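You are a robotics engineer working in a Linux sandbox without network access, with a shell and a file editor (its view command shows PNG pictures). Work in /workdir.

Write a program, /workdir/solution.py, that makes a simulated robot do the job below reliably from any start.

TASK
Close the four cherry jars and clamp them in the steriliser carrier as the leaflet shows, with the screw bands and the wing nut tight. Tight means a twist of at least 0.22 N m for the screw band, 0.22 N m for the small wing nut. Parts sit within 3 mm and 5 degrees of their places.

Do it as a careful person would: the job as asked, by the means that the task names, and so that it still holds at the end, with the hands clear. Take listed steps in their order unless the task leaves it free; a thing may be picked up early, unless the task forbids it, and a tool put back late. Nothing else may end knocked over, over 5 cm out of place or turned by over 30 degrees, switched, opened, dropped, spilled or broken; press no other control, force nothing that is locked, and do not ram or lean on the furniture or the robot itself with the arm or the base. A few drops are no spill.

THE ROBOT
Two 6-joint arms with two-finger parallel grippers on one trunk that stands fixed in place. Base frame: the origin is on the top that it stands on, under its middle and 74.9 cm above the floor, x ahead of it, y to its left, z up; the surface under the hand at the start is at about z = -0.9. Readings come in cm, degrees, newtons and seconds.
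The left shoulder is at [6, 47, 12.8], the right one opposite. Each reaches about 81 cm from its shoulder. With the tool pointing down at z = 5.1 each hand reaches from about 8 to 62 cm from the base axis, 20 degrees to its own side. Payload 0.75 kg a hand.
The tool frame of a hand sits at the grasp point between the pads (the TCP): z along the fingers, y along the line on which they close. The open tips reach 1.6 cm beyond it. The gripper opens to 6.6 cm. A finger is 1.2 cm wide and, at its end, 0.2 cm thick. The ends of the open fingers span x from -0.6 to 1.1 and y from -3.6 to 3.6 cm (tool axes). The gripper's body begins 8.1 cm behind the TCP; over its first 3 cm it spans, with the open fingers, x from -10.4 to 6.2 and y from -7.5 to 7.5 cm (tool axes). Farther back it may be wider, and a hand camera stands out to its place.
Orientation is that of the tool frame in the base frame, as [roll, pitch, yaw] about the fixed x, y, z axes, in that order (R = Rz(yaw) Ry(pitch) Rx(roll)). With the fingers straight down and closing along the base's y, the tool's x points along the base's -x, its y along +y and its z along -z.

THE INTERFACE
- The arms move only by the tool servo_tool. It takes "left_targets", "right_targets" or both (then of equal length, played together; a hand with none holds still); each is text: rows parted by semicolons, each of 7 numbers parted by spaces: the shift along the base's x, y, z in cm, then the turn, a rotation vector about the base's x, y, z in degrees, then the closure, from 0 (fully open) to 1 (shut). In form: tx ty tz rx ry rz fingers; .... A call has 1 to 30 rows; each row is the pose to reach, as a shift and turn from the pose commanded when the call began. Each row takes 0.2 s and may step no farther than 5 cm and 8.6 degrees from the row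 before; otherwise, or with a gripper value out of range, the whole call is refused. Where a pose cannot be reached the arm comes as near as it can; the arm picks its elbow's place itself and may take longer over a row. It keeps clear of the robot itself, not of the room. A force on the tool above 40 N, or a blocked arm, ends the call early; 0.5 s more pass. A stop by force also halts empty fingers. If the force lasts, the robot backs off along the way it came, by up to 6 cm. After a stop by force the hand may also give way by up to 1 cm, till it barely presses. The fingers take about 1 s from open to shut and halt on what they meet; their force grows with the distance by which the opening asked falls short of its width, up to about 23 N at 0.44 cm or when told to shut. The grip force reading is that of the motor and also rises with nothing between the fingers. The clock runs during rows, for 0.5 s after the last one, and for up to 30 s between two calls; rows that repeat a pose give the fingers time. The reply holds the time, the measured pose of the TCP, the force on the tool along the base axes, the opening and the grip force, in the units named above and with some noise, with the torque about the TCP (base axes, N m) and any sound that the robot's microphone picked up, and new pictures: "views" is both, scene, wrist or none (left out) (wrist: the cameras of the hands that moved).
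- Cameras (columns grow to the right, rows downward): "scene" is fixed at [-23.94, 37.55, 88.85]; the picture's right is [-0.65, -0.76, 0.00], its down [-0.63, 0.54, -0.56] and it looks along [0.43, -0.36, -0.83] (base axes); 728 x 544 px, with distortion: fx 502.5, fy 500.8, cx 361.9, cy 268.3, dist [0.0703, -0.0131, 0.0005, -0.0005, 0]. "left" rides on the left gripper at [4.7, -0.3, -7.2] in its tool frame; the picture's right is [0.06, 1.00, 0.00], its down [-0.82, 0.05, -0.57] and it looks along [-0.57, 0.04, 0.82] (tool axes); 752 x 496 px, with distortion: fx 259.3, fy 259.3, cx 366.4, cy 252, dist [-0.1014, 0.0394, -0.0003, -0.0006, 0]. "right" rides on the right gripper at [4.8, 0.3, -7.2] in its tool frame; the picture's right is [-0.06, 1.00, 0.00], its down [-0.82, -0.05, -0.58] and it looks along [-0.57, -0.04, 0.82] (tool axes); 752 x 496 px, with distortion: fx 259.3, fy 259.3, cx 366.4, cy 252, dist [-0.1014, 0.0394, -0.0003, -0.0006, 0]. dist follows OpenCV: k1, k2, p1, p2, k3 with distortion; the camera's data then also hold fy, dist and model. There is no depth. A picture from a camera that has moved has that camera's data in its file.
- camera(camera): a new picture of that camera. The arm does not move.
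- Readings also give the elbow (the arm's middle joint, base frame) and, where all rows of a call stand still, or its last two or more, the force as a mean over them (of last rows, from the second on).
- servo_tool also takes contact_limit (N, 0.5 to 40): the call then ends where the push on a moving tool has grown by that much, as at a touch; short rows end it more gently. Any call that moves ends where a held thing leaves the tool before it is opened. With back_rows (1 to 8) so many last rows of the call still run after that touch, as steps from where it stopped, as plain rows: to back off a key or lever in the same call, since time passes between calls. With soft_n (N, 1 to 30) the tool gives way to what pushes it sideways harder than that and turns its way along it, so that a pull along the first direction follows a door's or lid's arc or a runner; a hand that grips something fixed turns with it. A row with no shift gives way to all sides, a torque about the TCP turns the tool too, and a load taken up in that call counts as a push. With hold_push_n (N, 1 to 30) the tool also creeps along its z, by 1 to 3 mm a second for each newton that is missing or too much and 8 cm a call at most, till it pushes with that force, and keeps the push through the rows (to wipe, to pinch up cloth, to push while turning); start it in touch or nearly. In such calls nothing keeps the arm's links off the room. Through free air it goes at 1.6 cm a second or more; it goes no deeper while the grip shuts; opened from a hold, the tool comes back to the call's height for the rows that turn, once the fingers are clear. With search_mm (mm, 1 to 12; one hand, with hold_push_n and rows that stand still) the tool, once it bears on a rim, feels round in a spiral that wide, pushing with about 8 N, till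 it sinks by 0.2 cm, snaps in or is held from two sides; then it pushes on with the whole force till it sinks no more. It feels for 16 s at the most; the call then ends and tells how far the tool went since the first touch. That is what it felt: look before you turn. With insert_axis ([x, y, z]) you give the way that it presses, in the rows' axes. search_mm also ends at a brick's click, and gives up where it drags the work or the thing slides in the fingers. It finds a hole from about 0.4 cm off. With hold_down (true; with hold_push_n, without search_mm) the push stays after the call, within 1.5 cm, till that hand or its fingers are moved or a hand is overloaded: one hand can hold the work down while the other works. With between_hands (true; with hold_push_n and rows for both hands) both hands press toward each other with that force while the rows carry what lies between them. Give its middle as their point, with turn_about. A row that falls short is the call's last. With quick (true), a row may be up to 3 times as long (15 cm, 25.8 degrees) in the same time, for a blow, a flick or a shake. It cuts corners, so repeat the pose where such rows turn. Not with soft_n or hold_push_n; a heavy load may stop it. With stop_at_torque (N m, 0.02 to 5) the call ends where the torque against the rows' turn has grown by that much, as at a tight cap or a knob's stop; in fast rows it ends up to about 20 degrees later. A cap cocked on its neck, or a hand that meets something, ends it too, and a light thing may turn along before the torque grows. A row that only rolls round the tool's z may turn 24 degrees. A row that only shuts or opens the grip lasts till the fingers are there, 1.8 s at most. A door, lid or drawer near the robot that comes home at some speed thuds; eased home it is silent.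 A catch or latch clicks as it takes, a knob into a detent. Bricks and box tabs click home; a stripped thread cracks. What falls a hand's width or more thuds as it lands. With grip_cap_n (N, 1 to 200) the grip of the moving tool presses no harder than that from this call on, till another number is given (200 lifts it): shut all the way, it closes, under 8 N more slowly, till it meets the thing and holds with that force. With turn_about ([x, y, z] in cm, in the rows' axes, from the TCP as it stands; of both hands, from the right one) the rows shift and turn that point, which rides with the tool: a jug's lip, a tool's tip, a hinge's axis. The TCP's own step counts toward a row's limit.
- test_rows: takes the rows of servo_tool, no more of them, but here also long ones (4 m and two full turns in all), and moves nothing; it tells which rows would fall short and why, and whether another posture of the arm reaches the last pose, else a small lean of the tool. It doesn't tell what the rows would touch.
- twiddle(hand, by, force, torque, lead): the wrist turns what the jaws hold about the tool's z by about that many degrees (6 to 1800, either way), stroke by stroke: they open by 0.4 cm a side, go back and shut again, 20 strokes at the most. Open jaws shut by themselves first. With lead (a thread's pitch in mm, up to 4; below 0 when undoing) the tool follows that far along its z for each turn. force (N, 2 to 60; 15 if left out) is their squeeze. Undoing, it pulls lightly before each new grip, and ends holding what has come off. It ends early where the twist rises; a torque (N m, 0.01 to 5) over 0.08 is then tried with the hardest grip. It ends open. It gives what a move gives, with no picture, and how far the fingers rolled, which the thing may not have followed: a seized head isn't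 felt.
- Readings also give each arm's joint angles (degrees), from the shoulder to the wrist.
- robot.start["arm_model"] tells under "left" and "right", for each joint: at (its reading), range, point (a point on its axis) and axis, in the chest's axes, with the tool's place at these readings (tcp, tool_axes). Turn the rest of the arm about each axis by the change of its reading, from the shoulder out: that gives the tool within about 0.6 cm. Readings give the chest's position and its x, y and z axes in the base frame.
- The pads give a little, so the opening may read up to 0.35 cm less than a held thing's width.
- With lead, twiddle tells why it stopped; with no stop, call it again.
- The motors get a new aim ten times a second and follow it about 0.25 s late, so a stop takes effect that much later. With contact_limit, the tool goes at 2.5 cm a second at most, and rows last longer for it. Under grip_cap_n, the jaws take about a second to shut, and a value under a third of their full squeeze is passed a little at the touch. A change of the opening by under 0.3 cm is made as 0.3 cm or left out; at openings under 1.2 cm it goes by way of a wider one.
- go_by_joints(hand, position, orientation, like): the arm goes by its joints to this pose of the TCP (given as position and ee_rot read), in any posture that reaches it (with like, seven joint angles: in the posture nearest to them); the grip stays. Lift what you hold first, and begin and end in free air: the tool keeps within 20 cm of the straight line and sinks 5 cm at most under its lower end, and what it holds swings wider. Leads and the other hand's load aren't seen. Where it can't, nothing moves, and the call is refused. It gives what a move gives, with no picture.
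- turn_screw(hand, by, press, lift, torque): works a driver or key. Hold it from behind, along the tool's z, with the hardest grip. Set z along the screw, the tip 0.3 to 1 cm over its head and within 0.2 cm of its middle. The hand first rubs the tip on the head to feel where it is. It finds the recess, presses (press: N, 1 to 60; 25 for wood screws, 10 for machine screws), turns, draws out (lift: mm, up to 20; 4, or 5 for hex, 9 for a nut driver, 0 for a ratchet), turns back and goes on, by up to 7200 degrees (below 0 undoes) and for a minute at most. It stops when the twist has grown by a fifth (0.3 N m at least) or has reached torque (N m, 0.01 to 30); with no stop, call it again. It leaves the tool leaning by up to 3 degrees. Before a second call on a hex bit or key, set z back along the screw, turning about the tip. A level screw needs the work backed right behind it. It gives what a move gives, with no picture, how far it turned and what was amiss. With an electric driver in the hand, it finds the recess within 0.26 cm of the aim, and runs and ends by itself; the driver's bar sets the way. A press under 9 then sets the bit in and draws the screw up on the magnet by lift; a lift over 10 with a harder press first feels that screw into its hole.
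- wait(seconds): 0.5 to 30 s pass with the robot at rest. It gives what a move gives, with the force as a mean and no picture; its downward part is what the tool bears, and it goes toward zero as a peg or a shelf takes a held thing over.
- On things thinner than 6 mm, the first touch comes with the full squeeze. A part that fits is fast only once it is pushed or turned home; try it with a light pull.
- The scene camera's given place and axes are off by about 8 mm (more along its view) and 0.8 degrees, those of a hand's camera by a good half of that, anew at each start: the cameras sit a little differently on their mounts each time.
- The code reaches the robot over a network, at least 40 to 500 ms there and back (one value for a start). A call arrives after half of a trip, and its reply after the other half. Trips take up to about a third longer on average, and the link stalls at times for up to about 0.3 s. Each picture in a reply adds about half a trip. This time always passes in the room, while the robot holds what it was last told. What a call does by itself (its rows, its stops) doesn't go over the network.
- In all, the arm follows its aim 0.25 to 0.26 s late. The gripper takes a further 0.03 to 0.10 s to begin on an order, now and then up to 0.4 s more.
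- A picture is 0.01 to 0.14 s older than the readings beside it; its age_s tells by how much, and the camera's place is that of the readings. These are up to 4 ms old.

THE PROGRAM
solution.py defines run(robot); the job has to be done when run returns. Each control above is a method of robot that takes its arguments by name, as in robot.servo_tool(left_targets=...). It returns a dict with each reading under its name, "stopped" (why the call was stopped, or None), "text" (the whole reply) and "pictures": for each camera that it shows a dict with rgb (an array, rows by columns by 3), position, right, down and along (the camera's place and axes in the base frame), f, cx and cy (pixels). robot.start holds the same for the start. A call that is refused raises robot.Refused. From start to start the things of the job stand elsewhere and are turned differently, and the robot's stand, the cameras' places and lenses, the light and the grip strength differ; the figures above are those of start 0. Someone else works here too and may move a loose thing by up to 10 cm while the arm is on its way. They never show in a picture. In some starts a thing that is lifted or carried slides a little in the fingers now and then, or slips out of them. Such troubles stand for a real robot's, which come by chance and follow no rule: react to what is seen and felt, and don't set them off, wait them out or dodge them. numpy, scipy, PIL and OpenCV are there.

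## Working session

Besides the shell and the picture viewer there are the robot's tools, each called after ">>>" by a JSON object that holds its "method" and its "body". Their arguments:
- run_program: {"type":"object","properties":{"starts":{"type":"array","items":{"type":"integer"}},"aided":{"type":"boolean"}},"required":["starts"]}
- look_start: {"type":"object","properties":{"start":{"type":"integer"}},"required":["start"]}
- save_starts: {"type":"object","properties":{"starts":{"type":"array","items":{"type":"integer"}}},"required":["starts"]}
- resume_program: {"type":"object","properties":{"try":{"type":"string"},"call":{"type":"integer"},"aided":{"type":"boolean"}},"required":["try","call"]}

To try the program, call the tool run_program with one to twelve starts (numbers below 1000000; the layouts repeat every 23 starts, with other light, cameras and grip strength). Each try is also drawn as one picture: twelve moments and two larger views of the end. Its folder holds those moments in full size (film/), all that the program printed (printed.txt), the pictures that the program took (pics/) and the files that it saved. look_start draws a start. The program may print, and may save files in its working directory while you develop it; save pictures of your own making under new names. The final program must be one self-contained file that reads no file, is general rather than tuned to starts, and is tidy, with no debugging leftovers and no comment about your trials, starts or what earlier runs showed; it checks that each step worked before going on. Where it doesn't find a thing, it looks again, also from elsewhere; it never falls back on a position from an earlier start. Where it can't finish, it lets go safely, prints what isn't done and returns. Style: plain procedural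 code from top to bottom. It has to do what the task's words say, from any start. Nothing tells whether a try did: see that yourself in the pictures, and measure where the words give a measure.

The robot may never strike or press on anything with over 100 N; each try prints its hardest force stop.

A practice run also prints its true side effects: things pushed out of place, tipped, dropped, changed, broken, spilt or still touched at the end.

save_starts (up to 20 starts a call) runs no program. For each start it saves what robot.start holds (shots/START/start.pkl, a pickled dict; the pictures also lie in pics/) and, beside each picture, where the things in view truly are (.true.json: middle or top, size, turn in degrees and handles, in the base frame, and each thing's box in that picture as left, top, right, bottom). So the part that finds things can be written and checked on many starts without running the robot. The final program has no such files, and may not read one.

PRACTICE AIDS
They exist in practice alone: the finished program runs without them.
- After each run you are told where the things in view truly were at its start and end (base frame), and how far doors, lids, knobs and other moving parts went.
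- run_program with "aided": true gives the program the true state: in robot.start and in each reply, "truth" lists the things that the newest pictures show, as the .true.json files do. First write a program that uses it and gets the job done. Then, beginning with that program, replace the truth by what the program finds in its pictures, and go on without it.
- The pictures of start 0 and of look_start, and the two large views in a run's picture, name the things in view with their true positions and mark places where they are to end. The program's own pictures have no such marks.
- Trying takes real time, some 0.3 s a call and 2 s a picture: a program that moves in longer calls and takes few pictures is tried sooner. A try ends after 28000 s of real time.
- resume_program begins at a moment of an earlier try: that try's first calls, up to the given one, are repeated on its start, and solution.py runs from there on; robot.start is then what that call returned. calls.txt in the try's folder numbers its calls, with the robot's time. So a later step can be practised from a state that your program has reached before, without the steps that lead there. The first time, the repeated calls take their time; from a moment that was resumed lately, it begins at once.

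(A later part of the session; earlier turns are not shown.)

View /workdir/v/a.png

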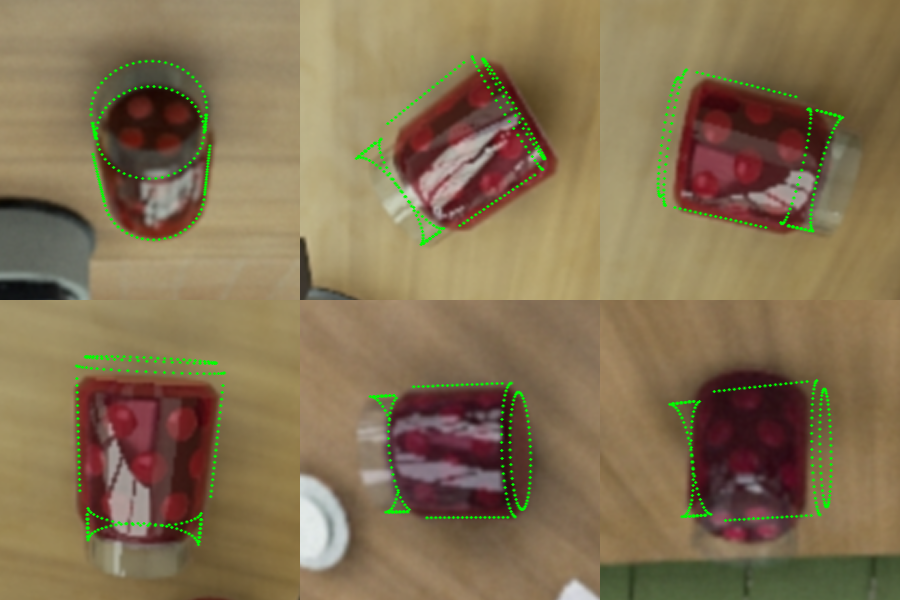

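```bash
cd /workdir; ls; wc -l src/*.py dev/final_047.py; cat dev/build.sh; cp dev/final_047.py solution.py; cat src/p4_task.py
```

```text
__pycache__
dev
pics
runs
shots
solution.py
src
src_027
src_029
src_032
src_042
src_044
src_046
start0
v
   109 src/p1_geometry.py
   387 src/p2_vision.py
   241 src/p3_motion.py
   674 src/p4_task.py
  1379 dev/final_047.py
  2790 total
#!/bin/bash
# build.sh [clean | RESUME-tuple] [extra python]
cd /workdir
if [ "$1" = clean ]; then cat src/p[1-4]*.py > solution.py
else (cat src/p[1-4]*.py dev/harness.py; echo "RESUME = ${1:-None}"; echo "$2") > solution.py; fi
python3 -m py_compile solution.py && python3 -c "exec(open('solution.py').read())"


# ---------------------------------------------------------------- looking round

# Where the left hand looks from (x, y, z, heading) and at (x, y); the right hand mirrors it.
LOOKOUTS = [(20, 6, 30, -70, 21, 0), (10, 22, 30, -70, 8, 18), (25, 22, 30, -50, 26, 20),
            (36, 12, 28, -40, 46, 4), (42, 30, 30, -30, 48, 28), (28, 42, 30, -60, 28, 42)]
# Views of the carrier: distance toward the shoulder, sideways and up, and the hand's roll.
CARRIER_VIEWS = [(3, 0, 18, 0), (7, -6, 18, -70), (4, 0, 17, -140), (18, 10, 16, -10), (6, 7, 22, 70), (10, 0, 20, 140)]
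TABLE_CORNERS = (-12, -55), (84, 60)
LEAST_SCORE = {"jar": 0.3, "stopper": 0.55, "band": 0.5, "cross": 0.45, "nut": 0.3, "leaflet": 0.3}


def scan(cell, arm):
    """Pictures of an arm's side of the table; each round turns the hand another way."""
    make_room(cell, arm)
    side, views = SIDE[arm["hand"]], []
    for x, y, z, heading, at_x, at_y in LOOKOUTS:
        heading += (0, 60, -40)[cell["rounds"] % 3]
        travel(cell, arm, tool_pose((x, y * side, z), heading * side, np.array([at_x - x, (at_y - y) * side, -z])))
        views.append(look(arm))
    return views


def circle_carrier(cell, arm, centre):
    side, views = SIDE[arm["hand"]], []
    outward = bearing(centre - SHOULDER[arm["hand"]])
    for back, aside, up, roll in CARRIER_VIEWS:
        for farther in range(20):
            offset = direction(outward) * -(back + farther) + direction(outward + 90) * aside * side + Z * up
            goal = tool_pose(centre + offset, outward + roll * side, -offset)
            if reachable(arm, goal):
                travel(cell, arm, goal)
                views.append(dict(look(arm), aimed=True))
                break
    return views


def list_parts(cell, views):
    """Note the loose parts that the views show, clear of the robot, the carrier and the leaflet."""
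    cell["loose"] = []
    for kind in ("leaflet", "stopper", "cross", "jar", "band", "nut"):
        posts = posts_of(cell)
        wanted = len(SEATS.get(kind, [None])) - sum(part["kind"] == kind for part in cell["placed"])
        found = [{"kind": kind, "pose": pose} for score, pose in spot(kind, views, *TABLE_CORNERS, cell["table"])
                 if score > LEAST_SCORE[kind] and (norm(posts[:, :2] - pose[:2, 3], axis=1) - posts[:, 2]).min() > 0.5
                 and sum(name == kind and norm(place - pose[:3, 3]) < 3 for name, place in cell["mistaken"]) < 2]
        cell["loose"] += found[:wanted]
    cell["rounds"] += 1


def survey(cell):
    """Look over the whole table anew."""
    views = [view for arm in cell["arms"] for view in scan(cell, arm)]
    if not cell["placed"]:
        for _, pose in spot("carrier", views, *TABLE_CORNERS, cell["table"])[:1]:
            cell["carrier"] = pose
    list_parts(cell, views)


def get_bearings(cell):
    """Find the carrier, calibrate both arms on it and find the parts."""
    for _ in range(3):
        views, carrier = [], None
        for arm in cell["arms"]:
            seen = scan(cell, arm)
            note_wood(arm, seen)
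            found = [entry for view in seen for entry in spot("carrier", [view], (0, -40), (60, 40), cell["table"])[:1]]
            if found:
                carrier = max(found, key=lambda entry: entry[0])[1]
                views += seen + circle_carrier(cell, arm, carrier[:3, 3])
        carrier = None if carrier is None else calibrate(cell["arms"], views, carrier)
        if carrier is not None:
            cell.update(carrier=carrier, table=carrier[2, 3])
            list_parts(cell, views)
            return
        cell["rounds"] += 1
    raise RuntimeError("the carrier was not found")


def find_assembly(cell, view, others=()):
    """The carrier's pose as this view shows it, or None."""
    pose, share, _ = fit(view, assembly(cell), [0.3, 0.3, 0.05, 0.1, 0.1, 2], others)
    if share < 0.4:
        return None
    cell["carrier"] = frame((*pose[:2, 3], cell["table"]), Z * bearing(pose[:, 0]))
    return pose


# ---------------------------------------------------------------- planning grips

# Where the parts end, in the carrier's frame; a band and the nut on the start of their thread.
SEATS = {"jar": [frame((x, y, 0.8)) for x, y in WELLS], "stopper": [frame((x, y, 7.4)) for x, y in WELLS],
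         "band": [frame((x, y, 7.6)) for x, y in WELLS], "cross": [frame(Z * 9.3, Z * 45)], "nut": [frame(Z * 12.2)]}
# How each is held: the height and width of the pinch and its place along the tool's x, the turns of the
# hand to the part and the turn after which the grip repeats; how far the part can slide in the fingers,
# how deep it goes into its seat, and how much of that may be left when it is let go.
GRIPS = {
    "jar": {"height": 4.9, "widths": [5.5], "forward": 0.25, "twists": [0], "period": 15,
            "slide": 2.7, "depth": 1.6, "left": 0.35},
    "stopper": {"height": 1.1, "widths": [4.8], "forward": 0.25, "twists": [0], "period": 15,
                "slide": 1.5, "depth": 0.6, "left": 0.25},
    "band": {"height": 1.15, "widths": [5.65], "forward": 0.25, "twists": [0], "period": 15,
             "slide": 1.5, "depth": 1.0, "left": 0.3},
    "cross": {"height": 1.35, "widths": [2.3], "forward": 0.25, "twists": [45, 20, 70], "period": 90,
              "slide": 1.5, "depth": 3.2, "left": 0.6},
    "nut": {"height": 1.15, "widths": [1.6, 5.3], "forward": 0.15, "twists": [-22, 22, 0, 90], "period": 180,
            "slide": 1.5, "depth": 0.3, "left": 0.3},
}
LEANS = (0, 8, -8, 16, 24, -16, 32, -24, 40)
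HOVER = 3.2
AWKWARD = 1.0
MEETING_POINT = (25, 0, 46)


def grip_of(kind, lean, twist, forward):
    """The tool's pose in the frame of the part that it holds."""
    height = GRIPS[kind]["height"] + 0.004 * abs(lean) * (kind == "stopper")
    return frame(Z * height, Z * twist) @ frame(rotation=Y * (180 - lean)) @ frame((-forward, 0, -1.0))


def best_turn(arm, pose, grip, period, rise, posts, roll=0):
    """Of the part's like turns, the one with the most room for the hand, as (merit, pose)."""
    best = (-np.inf, pose)
    for yaw in range(0, 360, period):
        turned = moved(pose, turn=Z * yaw)
        tool = turned @ grip
        if reachable(arm, moved(tool, Z * rise)) and reachable(arm, tool):
            room, joints = clearance(tool, posts), joints_for(arm, tool)
            merit = min(room, 1.5) - 0.002 * abs(joints[5] - roll) - 0.003 * max(42 - joints[2], 0) ** 2
            if room > 0.3 and merit > best[0]:
                best = (merit, turned)
    return best


def plan_route(cell, part, pose, target, seated=True):
    """The best way for one hand to take a part from a pose to a target; its merit is -inf if there is none."""
    kind, spec = part["kind"], GRIPS[part["kind"]]
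    screwed_at_once = seated and kind == "nut"
    rest = dict(cell, loose=[other for other in cell["loose"] if other is not part])
    around_part, around_target = posts_of(rest, pose[:3, 3]), posts_of(rest, target[:3, 3])
    best = {"merit": -np.inf}
    for lean in [0] if screwed_at_once else LEANS:
        for rank, twist in enumerate(spec["twists"]):
            for arm in cell["arms"]:
                way = (kind, arm["hand"], lean, twist)
                cost = 0.04 * abs(lean) + 0.2 * rank
                cost += 0.5 * sum(old == way and norm(place - pose[:3, 3]) < 2 for old, place in cell["tried"])
                if best["merit"] >= 3 - cost:
                    continue
                grip = grip_of(kind, lean, twist, spec["forward"])
                taking, start = best_turn(arm, pose, grip, spec["period"], HOVER, around_part)
                giving, end = best_turn(arm, target, grip, 90 if seated and kind == "cross" else 15,
                                        spec["depth"] + 1, around_target, -90 * screwed_at_once)
                if taking + giving - cost > best["merit"]:
                    best = {"merit": taking + giving - cost, "way": way, "arm": arm, "part": part, "grip": grip,
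                            "from": start, "to": end}
    return best


def free_places(cell, part, margin=1.5):
    """Places on the table where there is room for the part."""
    posts = posts_of(dict(cell, loose=[other for other in cell["loose"] if other is not part]))
    size = max(np.hypot(x, y) + radius for x, y, _, radius, _, _ in SHAPES[part["kind"]]["solids"])
    places = [np.array([x, y, cell["table"]]) for x in range(10, 50, 2) for y in range(-30, 31, 2)]
    return [place for place in places if (norm(posts[:, :2] - place[:2], axis=1) - posts[:, 2]).min() > size + margin]


def plan_relay(cell, part, target, merit):
    """A route to the free place from which the part goes on best, and with over that merit, or None."""
    places = sorted(free_places(cell, part), key=lambda place: max(norm(place - shoulder) for shoulder in SHOULDER.values()))
    best = None
    for place in places[:60]:
        route = plan_route(cell, part, part["pose"], frame(place), seated=False)
        if route["merit"] > -np.inf and (onward := plan_route(cell, part, route["to"], target)["merit"]) > merit:
            best, merit = route, onward
        if merit > 2:
            break
    return best


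def plan_righting(cell, kind, pose):
    """A route that stands a tilted part on a free place, or None. A round one is pinched on its level diameter."""
    spec, slant = GRIPS[kind], tilt(pose)
    if kind not in ("cross", "nut"):
        pose = frame(pose[:3, 3], Z * bearing(pose[:, 2])) @ frame(rotation=Y * slant)
    part, best = {"kind": kind, "pose": pose}, {"merit": -np.inf}
    table_top = (0, 0, 1e3, cell["table"] + (0.5 if kind == "jar" else -0.5))
    posts = np.vstack([posts_of(cell, pose[:3, 3]), table_top])
    for arm in cell["arms"]:
        places = sorted(free_places(cell, part), key=lambda place: abs(norm(place - SHOULDER[arm["hand"]]) - 36))
        for side, extra in ((-1, 0), (1, 0), (-1, -10), (1, -10), (-1, 10), (1, 10), (-1, 20)):
            lean = side * (min(slant, 45) + extra)
            grip = grip_of(kind, lean, spec["twists"][0] + 180 * (side < 0), spec["forward"])
            taking, start = best_turn(arm, pose, grip, 360, HOVER, posts)
            for place in places[:12] if taking > -np.inf else []:
                giving, end = best_turn(arm, frame(place), grip, 15, HOVER, posts)
                merit = taking + giving - 0.02 * abs(extra)
                if merit > best["merit"]:
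                    best = {"merit": merit, "way": (kind, arm["hand"], lean), "arm": arm, "part": part, "grip": grip,
                            "from": start, "to": end}
    return best if "arm" in best else None


def lying_jar(place, heading):
    """The pose of a jar that lies on a place with its mouth toward a heading."""
    return frame(place, Z * heading) @ frame((-2.9, 0, 2.8), Y * 90)


def plan_turning(cell, pose):
    """A route that lifts a lying jar by its belly and lays it where a hand gets at its mouth, or None."""
    part, takes = {"kind": "jar", "pose": pose}, []
    posts = np.vstack([posts_of(cell), (0, 0, 1e3, cell["table"] + 0.5)])
    for arm in cell["arms"]:
        for lean in (90, -90, 75, -75, 105, -105, 120, -120, 135, -135):
            grip = frame(-1.8 * Z) @ grip_of("jar", lean, 180 * (lean < 0), GRIPS["jar"]["forward"])
            takes.append((best_turn(arm, pose, grip, 360, HOVER, posts)[0] - 0.01 * abs(abs(lean) - 90), arm, grip, lean))
    taking, arm, grip, lean = max(takes, key=lambda take: take[0])
    places = sorted(free_places(cell, part, 3.5), key=lambda place: abs(norm(place - SHOULDER[arm["hand"]]) - 40))
    for place in places[:30] if taking > -np.inf else []:
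        for target in (lying_jar(place, heading) for heading in range(0, 360, 30)):
            if best_turn(arm, target, grip, 360, HOVER, posts)[0] > 1 and plan_righting(cell, "jar", target):
                return {"way": ("jar", arm["hand"], lean), "arm": arm, "part": part, "grip": grip, "from": pose, "to": target}
    return None


# ---------------------------------------------------------------- picking and placing

def grasp(arm, kind):
    """Shut the fingers on a part; open them again if their width isn't the part's."""
    shut(arm)
    if all(abs(reading(arm, "grip_width") - width) > 0.45 for width in GRIPS[kind]["widths"]):
        let_go(arm)
    return holds(arm)


def holds(arm):
    return arm["closure"] == 1 and reading(arm, "grip_width") > 0.25


def rise(arm, height):
    here = tool_of(arm)
    move_freely(arm, upright_path(arm, here, here[2, 3], here[2, 3] + height)[1:], pace=1.5)


def close_in(arm, kind, pose, grip, view, others):
    """Bring the open fingers round a part that the view shows, and shut them on it."""
    for height in (HOVER, 0, None):
        pose, share, _ = fit(view, [{"kind": kind, "pose": pose}], [0.5, 0.5, 0.1, 0.1, 0.1, 6], others, search=20)
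        if share < 0.33:
            return False
        goal = moved(pose @ grip, Z * (height or 0))
        if height:
            move_freely(arm, upright_path(arm, goal, max(tool_of(arm)[2, 3], goal[2, 3]), goal[2, 3]), pace=3)
        elif norm(goal[:2, 3] - tool_of(arm)[:2, 3]) > 0.2:
            settle(arm, moved(goal, Z * (tool_of(arm)[2, 3] - goal[2, 3])), upright=0.5)
        if not height and not settle(arm, goal, sideways=0.12):
            return False
        if height is not None:
            view = look(arm)
    return grasp(arm, kind)


def lookout_over(cell, arm, tool):
    """A pose well above a grip, and back along the fingers where there is room, so that the part shows."""
    poses = [moved(tool, 13 * tool[:3, 2] / tool[2, 2] * (share, share, 1)) for share in (1, 0.5, 0)]
    return next((pose for pose in poses if reachable(arm, pose) and clearance(pose, posts_of(cell)) > 0.8), poses[-1])


def recognise(cell, view, kind, pose):
    """The pose of the part that a close view shows near the noted one, or None. A jar may lie on its side."""
    place = np.r_[apply(pose, 2.9 * Z)[:2], cell["table"]]
    if kind != "jar":
        found = [seen for score, seen in spot(kind, [view], place - 14, place + 14, cell["table"])
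                 if score > LEAST_SCORE[kind] and norm(seen[:3, 3] - place) < 3]
        return nearest_turn(found[0], pose, GRIPS[kind]["period"]) if found else None
    as_noted = [moved(pose, (x, y, 0)) for x in (-1.4, 0, 1.4) for y in (-1.4, 0, 1.4)]
    on_its_side = [lying_jar(place, heading) for heading in range(0, 360, 15)]
< truncated lines 307-392 >
...})
    let_go(arm)
    return arrived


def relay(cell, route):
    """Take a part to another place on the table. Returns whether it stands there."""
    return pick(cell, route) and set_down(cell, route["arm"], route["part"]["kind"], route["grip"], route["to"])


def stand_up(cell):
    """Stand the part seen last on its foot if it is a lying jar; turn it round first where that is needed."""
    for _ in range(6):
        if not cell["loose"] or tilt(cell["loose"][-1]["pose"]) < 45:
            return
        pose = cell["loose"].pop()["pose"]
        if route := plan_righting(cell, "jar", pose) or plan_turning(cell, pose):
            relay(cell, route)


def take_over(cell, arm, kind, pose, grip):
    """Reach from the side for a part that the other hand holds out, and shut the fingers on it."""
    travel(cell, arm, pose @ frame(Z * 9) @ grip)
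    for distance in (5, 2.5, 0, None):
        pose, share, _ = fit(look(arm), [{"kind": kind, "pose": pose}], [0.7, 0.7, 0.7, 1, 1, 1], search=30)
        if share < 0.4 or not settle(arm, pose @ frame(Z * (distance or 0)) @ grip, sideways=0.3, upright=0.2):
            return False
    return grasp(arm, kind)


def turn_over(cell, route):
    """Pass a part that lay upside down to the other hand, which stands it on the table upright."""
    giver, kind, posts = route["arm"], route["part"]["kind"], posts_of(cell)
    taker = next(arm for arm in cell["arms"] if arm is not giver)
    grip = grip_of(kind, 0, 90, GRIPS[kind]["forward"])
    _, pose = best_turn(giver, frame(MEETING_POINT, -X * 90 * SIDE[giver["hand"]]), route["grip"], 15, 0, posts)
    if not (travel(cell, giver, pose @ route["grip"], route["grip"][2, 3]) and holds(giver)):
        return
    pose = turned_over(kind, tool_of(giver) @ inv(route["grip"]))
    free, holder = (giver, taker) if take_over(cell, taker, kind, pose, grip) else (taker, giver)
    let_go(free)
    move_freely(free, [joints_for(free, tool_of(free) @ frame(-Z * back)) for back in (2, 4, 6, 8)])
    park(cell, free)
    park(cell, holder)
    grip = grip if holder is taker else route["grip"]
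    places = sorted(free_places(cell, route["part"]), key=lambda place: abs(norm(place - SHOULDER[holder["hand"]]) - 36))
    _, pose = max((best_turn(holder, frame(place), grip, 15, HOVER, posts) for place in places[:20]), key=lambda pair: pair[0])
    set_down(cell, holder, kind, grip, pose)


def look_at_held(cell, arm, kind, grip):
    """The poses of the held part and of the carrier as a new picture shows them, or None."""
    view = look(arm)
    held = in_hand(arm, kind, grip, view)
    carrier = find_assembly(cell, view, [held]) if held else None
    return None if carrier is None or tilt(held["pose"]) > 15 else (held["pose"], carrier)


def insert(cell, arm, kind, grip, seat):
    """Put the held part, which hovers over its seat, into it. Returns whether it is felt and seen to be in."""
    depth, dabs = GRIPS[kind]["depth"], np.arange(24)
    spiral = direction(137.5 * dabs) * 0.035 * np.sqrt(np.maximum(dabs - 2, 0))[:, None]
    for offsets in np.split(spiral, 8):
        if not (seen := look_at_held(cell, arm, kind, grip)):
            return False
        pose, carrier = seen
        grip, target = inv(pose) @ tool_of(arm), carrier @ seat
        goal, foot = (target if kind == "cross" else nearest_turn(target, pose, 1)) @ grip, inv(grip)[:3, 3]
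        # A stopper hangs a little short of home, as the fingertips meet the jar's rim first.
        hang = max(depth - apply(grip, FINGER[:2])[:, 2].min(), 0) * (kind == "stopper")
        # The nut sinks so little that the rod's top has to be felt first.
        if kind == "nut":
            offsets = np.vstack([0.5 * X, offsets])
        if dab(arm, goal, foot, depth, hang, offsets) and holds(arm):
            gap = lower(arm, moved(goal, Z * hang), foot)
            # The cross may catch on the step below the rod's thread.
            if kind == "cross" and 1 < gap < 2 and dab(arm, goal, foot, gap, 0, spiral[:12]):
                gap = lower(arm, goal, foot)
            if gap < GRIPS[kind]["left"] and (seen := look_at_held(cell, arm, kind, grip)):
                if sits_on(kind, inv(seen[1]) @ seen[0], seat):
                    return True
            rise(arm, depth + 1.2 - miss_of(arm, goal, foot)[2])
    return False


def inspect(cell, arm, kind, seat, least_share=0.4):
    """Where the part on that seat is, in the carrier's frame, or None."""
    for attempt in range(3):
        if attempt:
            rise(arm, 2)
        view = look(arm)
        carrier = find_assembly(cell, view, [{"kind": kind, "pose": cell["carrier"] @ seat}])
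        if carrier is not None:
            pose, share = fit_seated(view, kind, carrier @ seat, assembly(cell))
            if share > least_share and has_its_colour(view, kind, pose):
                return nearest_turn(inv(carrier) @ pose, seat, 180)
    return None


def sits_on(kind, seen, seat):
    miss = difference(seen, seat)
    return norm(miss[:2]) < 0.45 and abs(miss[2]) < 0.5 and norm(miss[3:5]) < 5 and (kind != "cross" or abs(miss[5]) < 3.5)


# ---------------------------------------------------------------- screwing

# The turn of one stroke, the height of the part's foot when home, the push (N) while it runs down
# and at most while it is tightened, and the twist (N m) to aim for.
THREADS = {"band": {"stroke": 110, "home": 7.0, "push": (7, 22), "twist": 0.34},
           "nut": {"stroke": 180, "home": 11.5, "push": (4, 7), "twist": 0.4}}
SNUG, TIGHT = 0.1, 0.26


def plan_strokes(cell, kind, pose):
    """The arm and the part's turn with which a stroke has the most room."""
    grip, posts, best = grip_of(kind, 0, GRIPS[kind]["twists"][0], 0), posts_of(cell, pose[:3, 3]), (-np.inf, None, None)
    sweep = np.linspace(0, 110, 8)
    for arm in cell["arms"]:
        for yaw in range(0, 360, 5 if kind == "band" else 180):
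            start = pose @ frame(rotation=Z * yaw)
            roll = joints_for(arm, start @ grip)[5]
            if reachable(arm, moved(start @ grip, Z * 0.5)) and roll + sweep[-1] < HIGHEST[5]:
                room = min(clearance(start @ frame(-0.5 * Z, -Z * turn) @ grip, posts) for turn in sweep)
                merit = min(room, 1.5) - 0.001 * abs(roll + sweep[4]) - 0.02 * norm(tool_of(arm)[:3, 3] - pose[:3, 3])
                merit -= 0.1 * max(42 - joints_for(arm, start @ grip)[2], 0)
                if merit > best[0]:
                    best = (merit, arm, start)
    return best[1], best[2], grip


def turn_by(arm, angle):
    """Roll the tool on clockwise. Returns the torque that it meets then, its own friction included."""
    head_for(arm, arm["aim"] + min(angle, HIGHEST[5] - arm["aim"][5]) * ROLL)
    return reading(arm, "wrist_torque")[2]


def run_down(arm, thread, steps, friction):
    """Turn by a stroke with a light push, in so many steps. Returns whether the part came snug."""
    head_for(arm, pressing(arm, thread["push"][0]))
    for _ in range(steps):
        if turn_by(arm, thread["stroke"] / steps) > friction + SNUG:
            if np.mean([turn_by(arm, 2) for _ in range(3)]) > friction + SNUG:
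                return True
    return False


def tighten(arm, thread, friction):
    """Twist on by small steps, bearing down ever harder so that what is below can't turn along.

    Returns the highest twist that three steps in a row have shown.
    """
    twists, best, height = [0, 0], 0, tool_of(arm)[2, 3]
    for step, aim in enumerate(np.linspace(*(pressing(arm, push) for push in thread["push"]), 20)):
        head_for(arm, aim + 2.5 * step * ROLL)
        twists.append(reading(arm, "wrist_torque")[2] - friction)
        best = max(best, np.mean(twists[-3:]))
        if best > thread["twist"] or tool_of(arm)[2, 3] < height - 0.4 or (step > 8 and best < SNUG) or arm["halted"]:
            break
    return best


def screw_home(cell, kind, seat):
    """Run a band or the nut down its thread by strokes and tighten it. Returns False if it comes off."""
    thread, frictions, twists, snug = THREADS[kind], [0.07], [], False
    arm, pose, grip = plan_strokes(cell, kind, cell["carrier"] @ level(seat))
    if arm is None:
        raise RuntimeError(f"no hand can turn the {kind}")
    make_room(cell, arm)
    over = moved(pose @ grip, Z * HOVER)
    if norm(tool_of(arm)[:3, 3] - over[:3, 3]) > 3:
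        travel(cell, arm, over)
    move_freely(arm, [within_reach(arm, over)])
    settle(arm, true_tool(arm, within_reach(arm, moved(pose @ grip, Z * 1.7))), Z * 1.6, upright=0.3)
    seat = inv(cell["carrier"]) @ pose
    for _ in range(30):
        settle(arm, cell["carrier"] @ seat @ grip, sideways=0.2, upright=0.3)
        seen = inspect(cell, arm, kind, seat)
        if seen is None or not sits_on(kind, seen, seat):
            return False
        seat = level(seen)
        settle(arm, cell["carrier"] @ seat @ grip @ frame(-X * (0.25 if snug else 0.1)), sideways=0.07)
        if not grasp(arm, kind):
            continue
        start, gap = arm["joints"][5], seat[2, 3] - thread["home"]
        if snug:
            twists.append(tighten(arm, thread, np.median(frictions)))
            snug = twists[-1] > SNUG
        else:
            snug = run_down(arm, thread, 7 if gap < 0.3 else 1, np.median(frictions))
        turned = arm["joints"][5] - start
        seat = seat @ frame(rotation=-Z * turned)
        let_go(arm)
        settle(arm, cell["carrier"] @ seat @ grip, sideways=0.15, upright=0.3)
        if twists and gap < 0.35 and max(twists) > max(thread["twist"] - 0.02 * (len(twists) - 1), TIGHT):
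            print(f"A {kind} is tight at {max(twists):.2f} N m.")
            return True
        back = turned if kind == "band" else 180 * round((arm["joints"][5] + 70) / 180)
        if back:
            seat = seat @ frame(rotation=Z * back)
            move_freely(arm, [arm["joints"] - back * ROLL])
            frictions.append(-reading(arm, "wrist_torque")[2])
    raise RuntimeError(f"the {kind} does not come tight")


# ---------------------------------------------------------------- the job

def empty_seats(cell, kind):
    taken = [part["seat"][:2, 3] for part in cell["placed"] if part["kind"] == kind]
    return [seat for seat in SEATS[kind] if all(norm(seat[:2, 3] - place) > 2 for place in taken)]


def choose_route(cell, kind, seats):
    """The part and seat to join next, so that the rest stay as easy as may be."""
    parts = [part for part in cell["loose"] if part["kind"] == kind]
    routes = [[plan_route(cell, part, part["pose"], cell["carrier"] @ seat) for seat in seats] for part in parts]
    merits = np.maximum([[route["merit"] for route in row] for row in routes], -10)
    row, column = max(zip(*linear_sum_assignment(-merits)), key=lambda pair: merits[pair])
    return parts[row], column, routes[row][column]


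def fasten(cell, kind, seat, seen):
    """Screw a seated part home if it has a thread, and note it as placed. Returns whether that worked."""
    if kind in THREADS:
        if not screw_home(cell, kind, seen):
            return False
        seat = moved(seat, Z * (THREADS[kind]["home"] - seat[2, 3]))
    cell["placed"].append({"kind": kind, "seat": seat})
    return True


def install(cell, route):
    """Carry the held part to its seat, put it in and fasten it. Returns whether that worked."""
    arm, grip, kind = route["arm"], route["grip"], route["part"]["kind"]
    seat, above = inv(cell["carrier"]) @ route["to"], GRIPS[kind]["depth"] + GRIPS[kind]["slide"]
    if not (travel(cell, arm, moved(route["to"] @ grip, Z * above), grip[2, 3]) and insert(cell, arm, kind, grip, seat)):
        set_down(cell, arm, kind, grip, route["from"])
        return False
    if kind == "nut":
        start = arm["joints"][5]
        turn_by(arm, THREADS[kind]["stroke"])
        seat = seat @ frame(rotation=Z * (start - arm["joints"][5]))
    let_go(arm)
    rise(arm, HOVER)
    seen = inspect(cell, arm, kind, seat)
    return seen is not None and sits_on(kind, seen, seat) and fasten(cell, kind, seat, seen)


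def take_off(cell, kind, pose):
    """Take a part that lies askew on its seat back to the table."""
    if route := plan_righting(cell, kind, pose):
        arm, grip = route["arm"], route["grip"]
        make_room(cell, arm)
        travel(cell, arm, moved(route["from"] @ grip, Z * (HOVER + 1)))
        if close_in(arm, kind, route["from"], grip, look(arm), assembly(cell)):
            set_down(cell, arm, kind, grip, route["to"])


def search_seats(cell, kind):
    """Look whether a missing part lies on a seat: fasten it there, or take it off if it is askew."""
    for seat in empty_seats(cell, kind):
        route = plan_route(cell, {"kind": kind}, cell["carrier"] @ seat, cell["carrier"] @ seat)
        if route["merit"] == -np.inf:
            continue
        arm, seat = route["arm"], inv(cell["carrier"]) @ route["to"]
        make_room(cell, arm)
        travel(cell, arm, moved(route["to"] @ route["grip"], Z * (HOVER + GRIPS[kind]["depth"])))
        seen = inspect(cell, arm, kind, seat, least_share=0.67)
        if seen is not None and sits_on(kind, seen, seat):
            fasten(cell, kind, seat, seen)
        elif seen is not None:
            take_off(cell, kind, cell["carrier"] @ seen)


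def fit_all(cell, kind):
    """Put every part of one kind in its place."""
    setbacks = 0
    while seats := empty_seats(cell, kind):
        if setbacks > 6:
            raise RuntimeError(f"a {kind} could not be put in its place")
        if any(part["kind"] == kind for part in cell["loose"]):
            part, index, route = choose_route(cell, kind, seats)
            target = cell["carrier"] @ seats[index]
            if route["merit"] < AWKWARD and (detour := plan_relay(cell, part, target, route["merit"] + 0.7)):
                if relay(cell, detour):
                    setbacks += 0.5
                    continue
            elif route["merit"] > -np.inf and pick(cell, route) and install(cell, route):
                setbacks = 0
                continue
        setbacks += 1
        stand_up(cell)
        print(f"A {kind} is missing or would not go in; looking over the table again.")
        survey(cell)
        if setbacks > 1 or sum(part["kind"] == kind for part in cell["loose"]) < len(seats):
            search_seats(cell, kind)


def run(robot):
    cell = {"arms": [new_arm(robot, hand) for hand in ("right", "left")], "table": -0.5,
            "loose": [], "placed": [], "mistaken": [], "tried": [], "rounds": 0}
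    try:
        get_bearings(cell)
        for kind in SEATS:
            fit_all(cell, kind)
        print("Done: the jars are closed and clamped.")
    except (RuntimeError, robot.Refused) as error:
        missing = [f"{len(empty_seats(cell, kind))} x {kind}" for kind in SEATS if empty_seats(cell, kind)]
        print(f"Not done, as {error}. Still to be fitted:", ", ".join(missing))
    for arm in cell["arms"]:
        let_go(arm)
        park(cell, arm)
```

```bash
cd /workdir; cat src/p1_geometry.py; cat dev/x_lay2.py; cat dev/t74.py; cat dev/t73.py
```

```text
"""Close four cherry jars and clamp them in the steriliser carrier. Units: cm, degrees, newtons."""
import cv2
import numpy as np
from numpy.linalg import inv, norm
from scipy.optimize import least_squares, linear_sum_assignment
from scipy.signal import correlate
from scipy.spatial.transform import Rotation

X, Y, Z = np.eye(3)
ZERO = np.zeros(3)

# The robot.
SIDE = {"left": 1, "right": -1}
SHOULDER = {"left": np.array([6, 47, 12.8]), "right": np.array([6, -47, 12.8])}
MAST = np.array([-1, 0, 0])
UPPER_ARM, FOREARM, HAND = 30.594, 30.0, 20.0
LINKS = ((Z, 0), (Y, UPPER_ARM), (Y, FOREARM), (Z, 0), (Y, HAND), (Z, 0))


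# ---------------------------------------------------------------- frames and arm kinematics

def frame(position=ZERO, rotation=ZERO):
    """A 4 x 4 pose from a position and a rotation vector."""
    pose = np.eye(4)
    pose[:3, :3] = cv2.Rodrigues(np.radians(np.asarray(rotation, float)))[0]
    pose[:3, 3] = position
    return pose


def apply(pose, points):
    return np.asarray(points) @ pose[:3, :3].T + pose[:3, 3]


def difference(pose, base):
    """The shift and turn, in the outer axes, that lead from base to pose."""
    turn = Rotation.from_matrix(pose[:3, :3] @ base[:3, :3].T).as_rotvec(degrees=True)
    return np.r_[pose[:3, 3] - base[:3, 3], turn]


def moved(pose, shift=ZERO, turn=ZERO):
    """The pose shifted, and turned about its own origin, in the outer axes."""
    result = frame(rotation=turn) @ pose
    result[:3, 3] = pose[:3, 3] + shift
    return result


def bearing(vector):
    return np.degrees(np.arctan2(vector[1], vector[0]))


def direction(angle):
    angle = np.radians(angle)
    return np.stack([np.cos(angle), np.sin(angle), 0 * angle], -1)


def tilt(pose):
    return np.degrees(np.arccos(min(pose[2, 2], 1)))


def level(pose):
    return frame(pose[:3, 3], Z * bearing(pose[:, 0]))


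def forward(hand, joints):
    pose = frame(SHOULDER[hand])
    for (axis, length), angle in zip(LINKS, joints):
        pose = pose @ frame(rotation=axis * angle)
        pose[:3, 3] += length * pose[:3, 2]
    return pose


def inverse(hand, pose):
    """Joint angles for a tool pose, elbow up; beyond its reach the arm comes out stretched."""
    wrist = pose[:3, 3] - HAND * pose[:3, 2] - SHOULDER[hand]
    elbow = np.arccos(min((wrist @ wrist - UPPER_ARM ** 2 - FOREARM ** 2) / (2 * UPPER_ARM * FOREARM), 1))
    shoulder = (np.arctan2(norm(wrist[:2]), wrist[2])
                - np.arctan2(FOREARM * np.sin(elbow), UPPER_ARM + FOREARM * np.cos(elbow)))
    swing = np.arctan2(wrist[1], wrist[0])
    rest = Rotation.from_euler("ZY", [swing, shoulder + elbow]).inv() * Rotation.from_matrix(pose[:3, :3])
    return np.degrees(np.r_[swing, shoulder, elbow, rest.as_euler("ZYZ")])


def tool_pose(position, heading, along=-Z):
    """A tool pose with the fingers along a direction and the camera looking toward a heading."""
    axis = np.cross(-Z, along)
    lean = np.degrees(np.arctan2(norm(axis), -along[2]))
    return frame(position, axis * lean / max(norm(axis), 1e-9)) @ frame(rotation=Z * heading) @ frame(rotation=Y * 180)


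def true_tool(arm, joints):
    """Where the tool really is at these read joint angles."""
    return arm["base"] @ forward(arm["hand"], joints + arm["offsets"])


def joints_for(arm, pose):
    """The read joint angles at which the tool really is at this pose."""
    return inverse(arm["hand"], inv(arm["base"]) @ pose) - arm["offsets"]


def read_tool(reply, hand):
    return frame(reply[hand + "_position"],
                 Rotation.from_euler("xyz", reply[hand + "_ee_rot"], degrees=True).as_rotvec(degrees=True))


def read_mount(reply, hand):
    """The hand camera's given pose in the tool frame."""
    picture = reply["pictures"][hand]
    axes = Rotation.from_matrix(np.array([picture["right"], picture["down"], picture["along"]]).T)
    return inv(read_tool(reply, hand)) @ frame(picture["position"], axes.as_rotvec(degrees=True))
for nm in ('set_down', 'grasp', 'close_in'): tap(nm, lambda r, *a, nm=nm, **k: say(nm.upper(), r))
tap('recognise', lambda r, *a, **k: say('RECOGNISE', None if r is None else (r[:3, 3], r[:3, 2])))
tap('plan_turning', lambda r, cell, pose: say('TURNING', r and (r['way'], r['to'][:2, 3], r['to'][:2, 2])))
tap('survey', lambda r, cell: say('TRUTH', sorted({(t['name'].split()[-1], *np.round(t['centre'], 0).tolist(), t['tilt']) for n, v in list(DEV['views'].items())[-12:] for t in v['truth'] if t['tilt'] > 5 and 'leaf' not in t['name']})))
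def lay(cell, rng):
    """lay a jar down, then turn it to a heading from which it can't be righted directly"""
    posts = np.vstack([posts_of(cell), (0, 0, 1e3, cell["table"] + 0.5)]); out = DEV['out']; DEV['out'] = open('/dev/null', 'w')
    for _ in range(60):
        part = rng.choice([p for p in cell["loose"] if p["kind"] == "jar"])
        fp = free_places(cell, {"kind": "jar"}, 4); place = fp[rng.integers(len(fp))]
        r = plan_righting(cell, "jar", lying_jar(place, rng.uniform(0, 360)))
        if r:
            m, start = best_turn(r["arm"], part["pose"], r["grip"], 15, HOVER, posts_of(cell, part["pose"][:3, 3]))
            if m > 0.8: break
    DEV['out'] = out
    if not relay(cell, dict(r, part=part, to=r["from"], **{"from": start})): return place
    pose = cell["loose"].pop()["pose"]; DEV['out'] = open('/dev/null', 'w'); t = plan_turning(cell, pose)
    for _ in range(200 if t else 0):
        goal = fp[rng.integers(len(fp))]; target = lying_jar(goal, rng.uniform(0, 360))
        if best_turn(t["arm"], target, t["grip"], 360, HOVER, posts)[0] > 1 and not plan_righting(cell, "jar", target):
            DEV['out'] = out; ok = relay(cell, dict(t, to=target)); say("LAY", ok, target[:3, 3], target[:3, 2]); return goal if ok else place
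    DEV['out'] = out; say("LAY only", pose[:3, 3], pose[:3, 2])
    return place
def any_route(cell, part): return max((plan_route(cell, part, part["pose"], cell["carrier"] @ s) for s in SEATS[part["kind"]]), key=lambda r: r["merit"])
def fit_all(cell, kind):
    if kind != "jar": return
    rng = np.random.default_rng(int(abs(cell["carrier"][0, 3]) * 1000))
    for _ in range(2):
        place = lay(cell, rng)
        survey(cell)
        for k in range(3):
            part = min([p for p in cell["loose"] if p["kind"] == "jar"], key=lambda p: norm(p["pose"][:3, 3] - place))
            route = any_route(cell, part)
            if "arm" in route and pick(cell, route): set_down(cell, route["arm"], kind, route["grip"], route["from"]); break
            lying = tilt(cell["loose"][-1]["pose"]) > 45
            stand_up(cell); survey(cell)
            if lying: break
    for kind in ("nut", "cross", "band"):
        for k in range(3):
            parts = [p for p in cell["loose"] if p["kind"] == kind]
            if not parts or "arm" not in (route := any_route(cell, parts[0])) or not pick(cell, route): break
            rise(route["arm"], rng.uniform(3, 12)); let_go(route["arm"]); say("DROP", kind); look(route["arm"]); survey(cell)
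            if any(kind in t['name'] and t['tilt'] > 5 for n, v in list(DEV['views'].items())[-12:] for t in v['truth']):
                for p in [p for p in cell["loose"] if p["kind"] == kind][:1]:
                    if kind != "band" and "arm" in (route := any_route(cell, p)) and pick(cell, route): set_down(cell, route["arm"], kind, route["grip"], route["from"])
                break
from off import *
import re,glob
for f in ("p3_motion","p4_task"): exec(open(f"/workdir/src/{f}.py").read())
from multiprocessing import Pool
S=pickle.load(open('/tmp/t73.pkl','rb'))
H={('049_start79',15.0):124,('050_start64',46.2):-55}
for s in S:
    if s['close'] and s['t']['tilt']>60 and (s['run'],s['t']['centre'][0]) not in H:
        l=[l for l in open(f"../runs/{s['run']}/trace.txt") if l.startswith(f"{s['n']} ") and 'RECOGNISE' in l][0]
        b=bearing(np.array(re.findall(r'array\(\[(.*?)\]',l)[1].split(','),float)); H[s['run'],s['t']['centre'][0]]=max((s['t']['yaw']+90,s['t']['yaw']-90),key=lambda a:np.cos(np.radians(a-b)))
V={}
exec(sys.argv[1])
SHAPES.update(V)
def work(i):
    s=S[i]; v=dict(s['v'],image=cv2.GaussianBlur(cv2.imdecode(s['v']['png'],1).astype(np.float32),(0,0),0.6)); h=H.get((s['run'],s['t']['centre'][0]),0) if s['t']['tilt']>60 else 0
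    place=np.r_[s['t']['centre'][:2],s['table']]-0.7*direction(h)*(s['t']['tilt']>60); out=[]
    for k in V:
        F=[fit(v,[dict(kind=k,pose=lying_jar(place,a))],[0.7,0.7,0.1,0.1,0.1,10],search=18)[:2] for a in range(0,360,15)]
        c=np.array([p[:3,2]@direction(h) for p,_ in F]); sh=np.array([x for _,x in F])
        out.append([sh[m].max(initial=0) for m in (c>.95,c<-.95,abs(c)<=.95)])
    e=camera_of(v)[:3,3]-place-2.8*Z
    return s['t']['tilt']>60,s['close'],np.degrees(np.arccos(e@direction(h)/norm(e))),np.array(out)
with Pool(2) as P: R=P.map(work,range(len(S)))
for j,k in enumerate(V):
    U=np.array([r[3][j].max() for r in R if not r[0]]); print(k,'upright max',np.sort(U)[-4:])
    for close in (1,0):
        L=np.array([[*r[3][j],r[2]] for r in R if r[0] and r[1]==close]); m=L[:,0]-L[:,1:3].max(1); o=np.argsort(m)[:6]
        print('  close',close,'right min',np.sort(L[:,0])[:5],'margin',m[o],'at',L[o,3].round(),'mean %.2f'%m.mean())
ims=[]
for s,r in zip(S,R):
    x=r[3][-1]
    if (r[0] and x[0]-x[1:].max()<0.05) or (not r[0] and x.max()>.55):
        v=dict(s['v'],image=cv2.GaussianBlur(cv2.imdecode(s['v']['png'],1).astype(np.float32),(0,0),0.6)); h=H.get((s['run'],s['t']['centre'][0]),0); print(s['run'],s['n'],x,s['t']['centre'],h)
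        ims.append(overlay(v,[dict(kind=list(V)[-1],pose=lying_jar(np.r_[s['t']['centre'][:2],s['table']]-0.7*direction(h),h))],size=300,pad=30))
if ims: mont(ims,3)
from off import *
S=[]
for run in ('049_start79','049_start72','049_start78','049_start81','050_start79','050_start67','050_start64','050_start60'):
    D=loaddev(run); A={a['hand']:a for a in D['cell']['arms']}
    close={f['n']:f for f in D['fits'][::-1] if f['where'].endswith('recognise')}
    rng=np.random.default_rng(0)
    for n,v in D['views'].items():
        if n<50: continue
        v=dict(v,arm=A[v['hand']]); cam=camera_of(v)
        for t in v['truth']:
            if 'jar' not in t['name']: continue
            c=np.array(t['centre']); uv=project(v,cam,c); isclose=n in close and norm(apply(close[n]['parts'][0]['pose'],2.9*Z)[:2]+1.4-c[:2])<3
            if isclose or (t['tilt']>60 and 25<cam[2,3] and norm(c-cam[:3,3])<38 and 150<uv[0]<600 and 40<uv[1]<190):
                S.append(dict(run=run,n=n,v=v,t=t,close=isclose,table=D['cell']['table']))
pickle.dump(S,open('/tmp/t73.pkl','wb'))
import collections; print(collections.Counter((s['close'],s['t']['tilt']>60) for s in S)); print([s['t'] for s in S if s['t']['tilt']>60][0])
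print(sorted({(s['run'],*s['t']['centre'][:2],s['t']['yaw']) for s in S if s['t']['tilt']>60}))
```

```bash
cd /workdir; sed -n 268,368p src/p4_task.py
```

```text
def recognise(cell, view, kind, pose):
    """The pose of the part that a close view shows near the noted one, or None. A jar may lie on its side."""
    place = np.r_[apply(pose, 2.9 * Z)[:2], cell["table"]]
    if kind != "jar":
        found = [seen for score, seen in spot(kind, [view], place - 14, place + 14, cell["table"])
                 if score > LEAST_SCORE[kind] and norm(seen[:3, 3] - place) < 3]
        return nearest_turn(found[0], pose, GRIPS[kind]["period"]) if found else None
    as_noted = [moved(pose, (x, y, 0)) for x in (-1.4, 0, 1.4) for y in (-1.4, 0, 1.4)]
    on_its_side = [lying_jar(place, heading) for heading in range(0, 360, 15)]
    for guesses in (as_noted, on_its_side):
        seen, share = best_fit(view, kind, guesses, [0.7, 0.7, 0.1, 0.1, 0.1, 10], cell["loose"], search=18)
        if share > 0.57:
            return seen
    return None


def pick(cell, route):
    """Take a loose part off the table. Returns whether the hand holds it as the route has it."""
    arm, part, pose = route["arm"], route["part"], route["from"]
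    kind, place = part["kind"], pose[:3, 3]
    cell["loose"] = [other for other in cell["loose"] if other is not part]
    cell["tried"].append((route["way"], place))
    make_room(cell, arm)
    if not travel(cell, arm, lookout_over(cell, arm, pose @ route["grip"])):
        return False
    view = look(arm)
    seen = recognise(cell, view, kind, pose)
    if seen is None:
        cell["mistaken"].append((kind, place))
        return False
    if seen[:3, 2] @ pose[:3, 2] < 0.9:
        cell["loose"].append({"kind": kind, "pose": seen})
        return False
    if close_in(arm, kind, seen, route["grip"], view, cell["loose"]):
        rise(arm, 2)
        if kind not in ("stopper", "band") or not upside_down(look(arm), kind, tool_of(arm) @ inv(route["grip"])):
            return True
        turn_over(cell, route)
    set_down(cell, arm, kind, route["grip"], pose)
    return False


def in_hand(arm, kind, grip, view):
    """The held part as the view shows it, also where it has slid or swung in the fingers, or None."""
    tool = tool_of(arm)
    guesses = [moved(tool @ inv(grip), -Z * slide) for slide in np.arange(0, GRIPS[kind]["slide"], 0.4)]
    guesses += [tool @ frame(Z, Y * swing) @ frame(-Z) @ inv(grip) for swing in (-30, -18, -8, 8, 18, 30)]
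    pose, share = best_fit(view, kind, guesses, [0.2, 0.1, 0.2, 0.5, 1.5, 3], favour=0.13, search=20, axes=tool[:3, :3])
    return {"kind": kind, "pose": pose} if share > 0.4 and holds(arm) else None


def miss_of(arm, goal, foot):
    return apply(tool_of(arm), foot) - apply(goal, foot)


def dab(arm, goal, foot, depth, hang, offsets):
    """Dab the held part on its seat, at each of the offsets in turn. Returns whether it went in."""
    settle(arm, moved(goal, Z * (depth + 0.9)), foot, upright=0.3)
    bias, rim = miss_of(arm, goal, foot), depth - 0.1
    above, below = tool_of(arm), moved(tool_of(arm), Z * (depth - 0.65 - bias[2]))
    for offset, following in zip(offsets, np.roll(offsets, -1, 0)):
        move(arm, [joints_for(arm, below) + wrist_nudge(arm, foot, offset - bias)], pace=0.3)
        miss = miss_of(arm, goal, foot)
        if miss[2] < rim - max(0.2 - hang / 2, 0.08) or arm["halted"]:
            return not arm["halted"]
        bias, rim = bias + 0.6 * (miss - offset), max(rim, min(miss[2], depth + 0.25))
        move(arm, [joints_for(arm, above) + wrist_nudge(arm, foot, following - bias)], pace=1)
    return False


def lower(arm, goal, foot):
    """Lower the held part in short steps and press it home. Returns how far above the goal it stays."""
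    gap = miss_of(arm, goal, foot)[2]
    while not arm["halted"]:
        if gap > 0.15:
            move(arm, [joints_for(arm, moved(tool_of(arm), -Z * min(gap + 0.1, 0.9)))], pace=0.3)
        if gap - miss_of(arm, goal, foot)[2] < 0.15:
            play(arm, np.linspace(arm["aim"], pressing(arm, 8), 4))
        before, gap = gap, miss_of(arm, goal, foot)[2]
        if before - gap < 0.1 or gap < -0.3:
            break
    return gap


def set_down(cell, arm, kind, grip, pose):
    """Stand the part on the table if the hand still holds it, and let go. Returns whether it stands there."""
    if holds(arm):
        travel(cell, arm, moved(pose @ grip, Z * (GRIPS[kind]["slide"] + 0.5)), grip[2, 3])
    arrived = holds(arm)
    if arrived:
        if kind == "jar" and (held := in_hand(arm, kind, grip, look(arm))):
            grip = inv(held["pose"]) @ tool_of(arm)
        settle(arm, moved(pose @ grip, Z * 0.6), sideways=0.3, upright=0.3)
        lower(arm, pose @ grip, inv(grip)[:3, 3])
        cell["loose"].append({"kind": kind, "pose": pose})
    let_go(arm)
    return arrived
```

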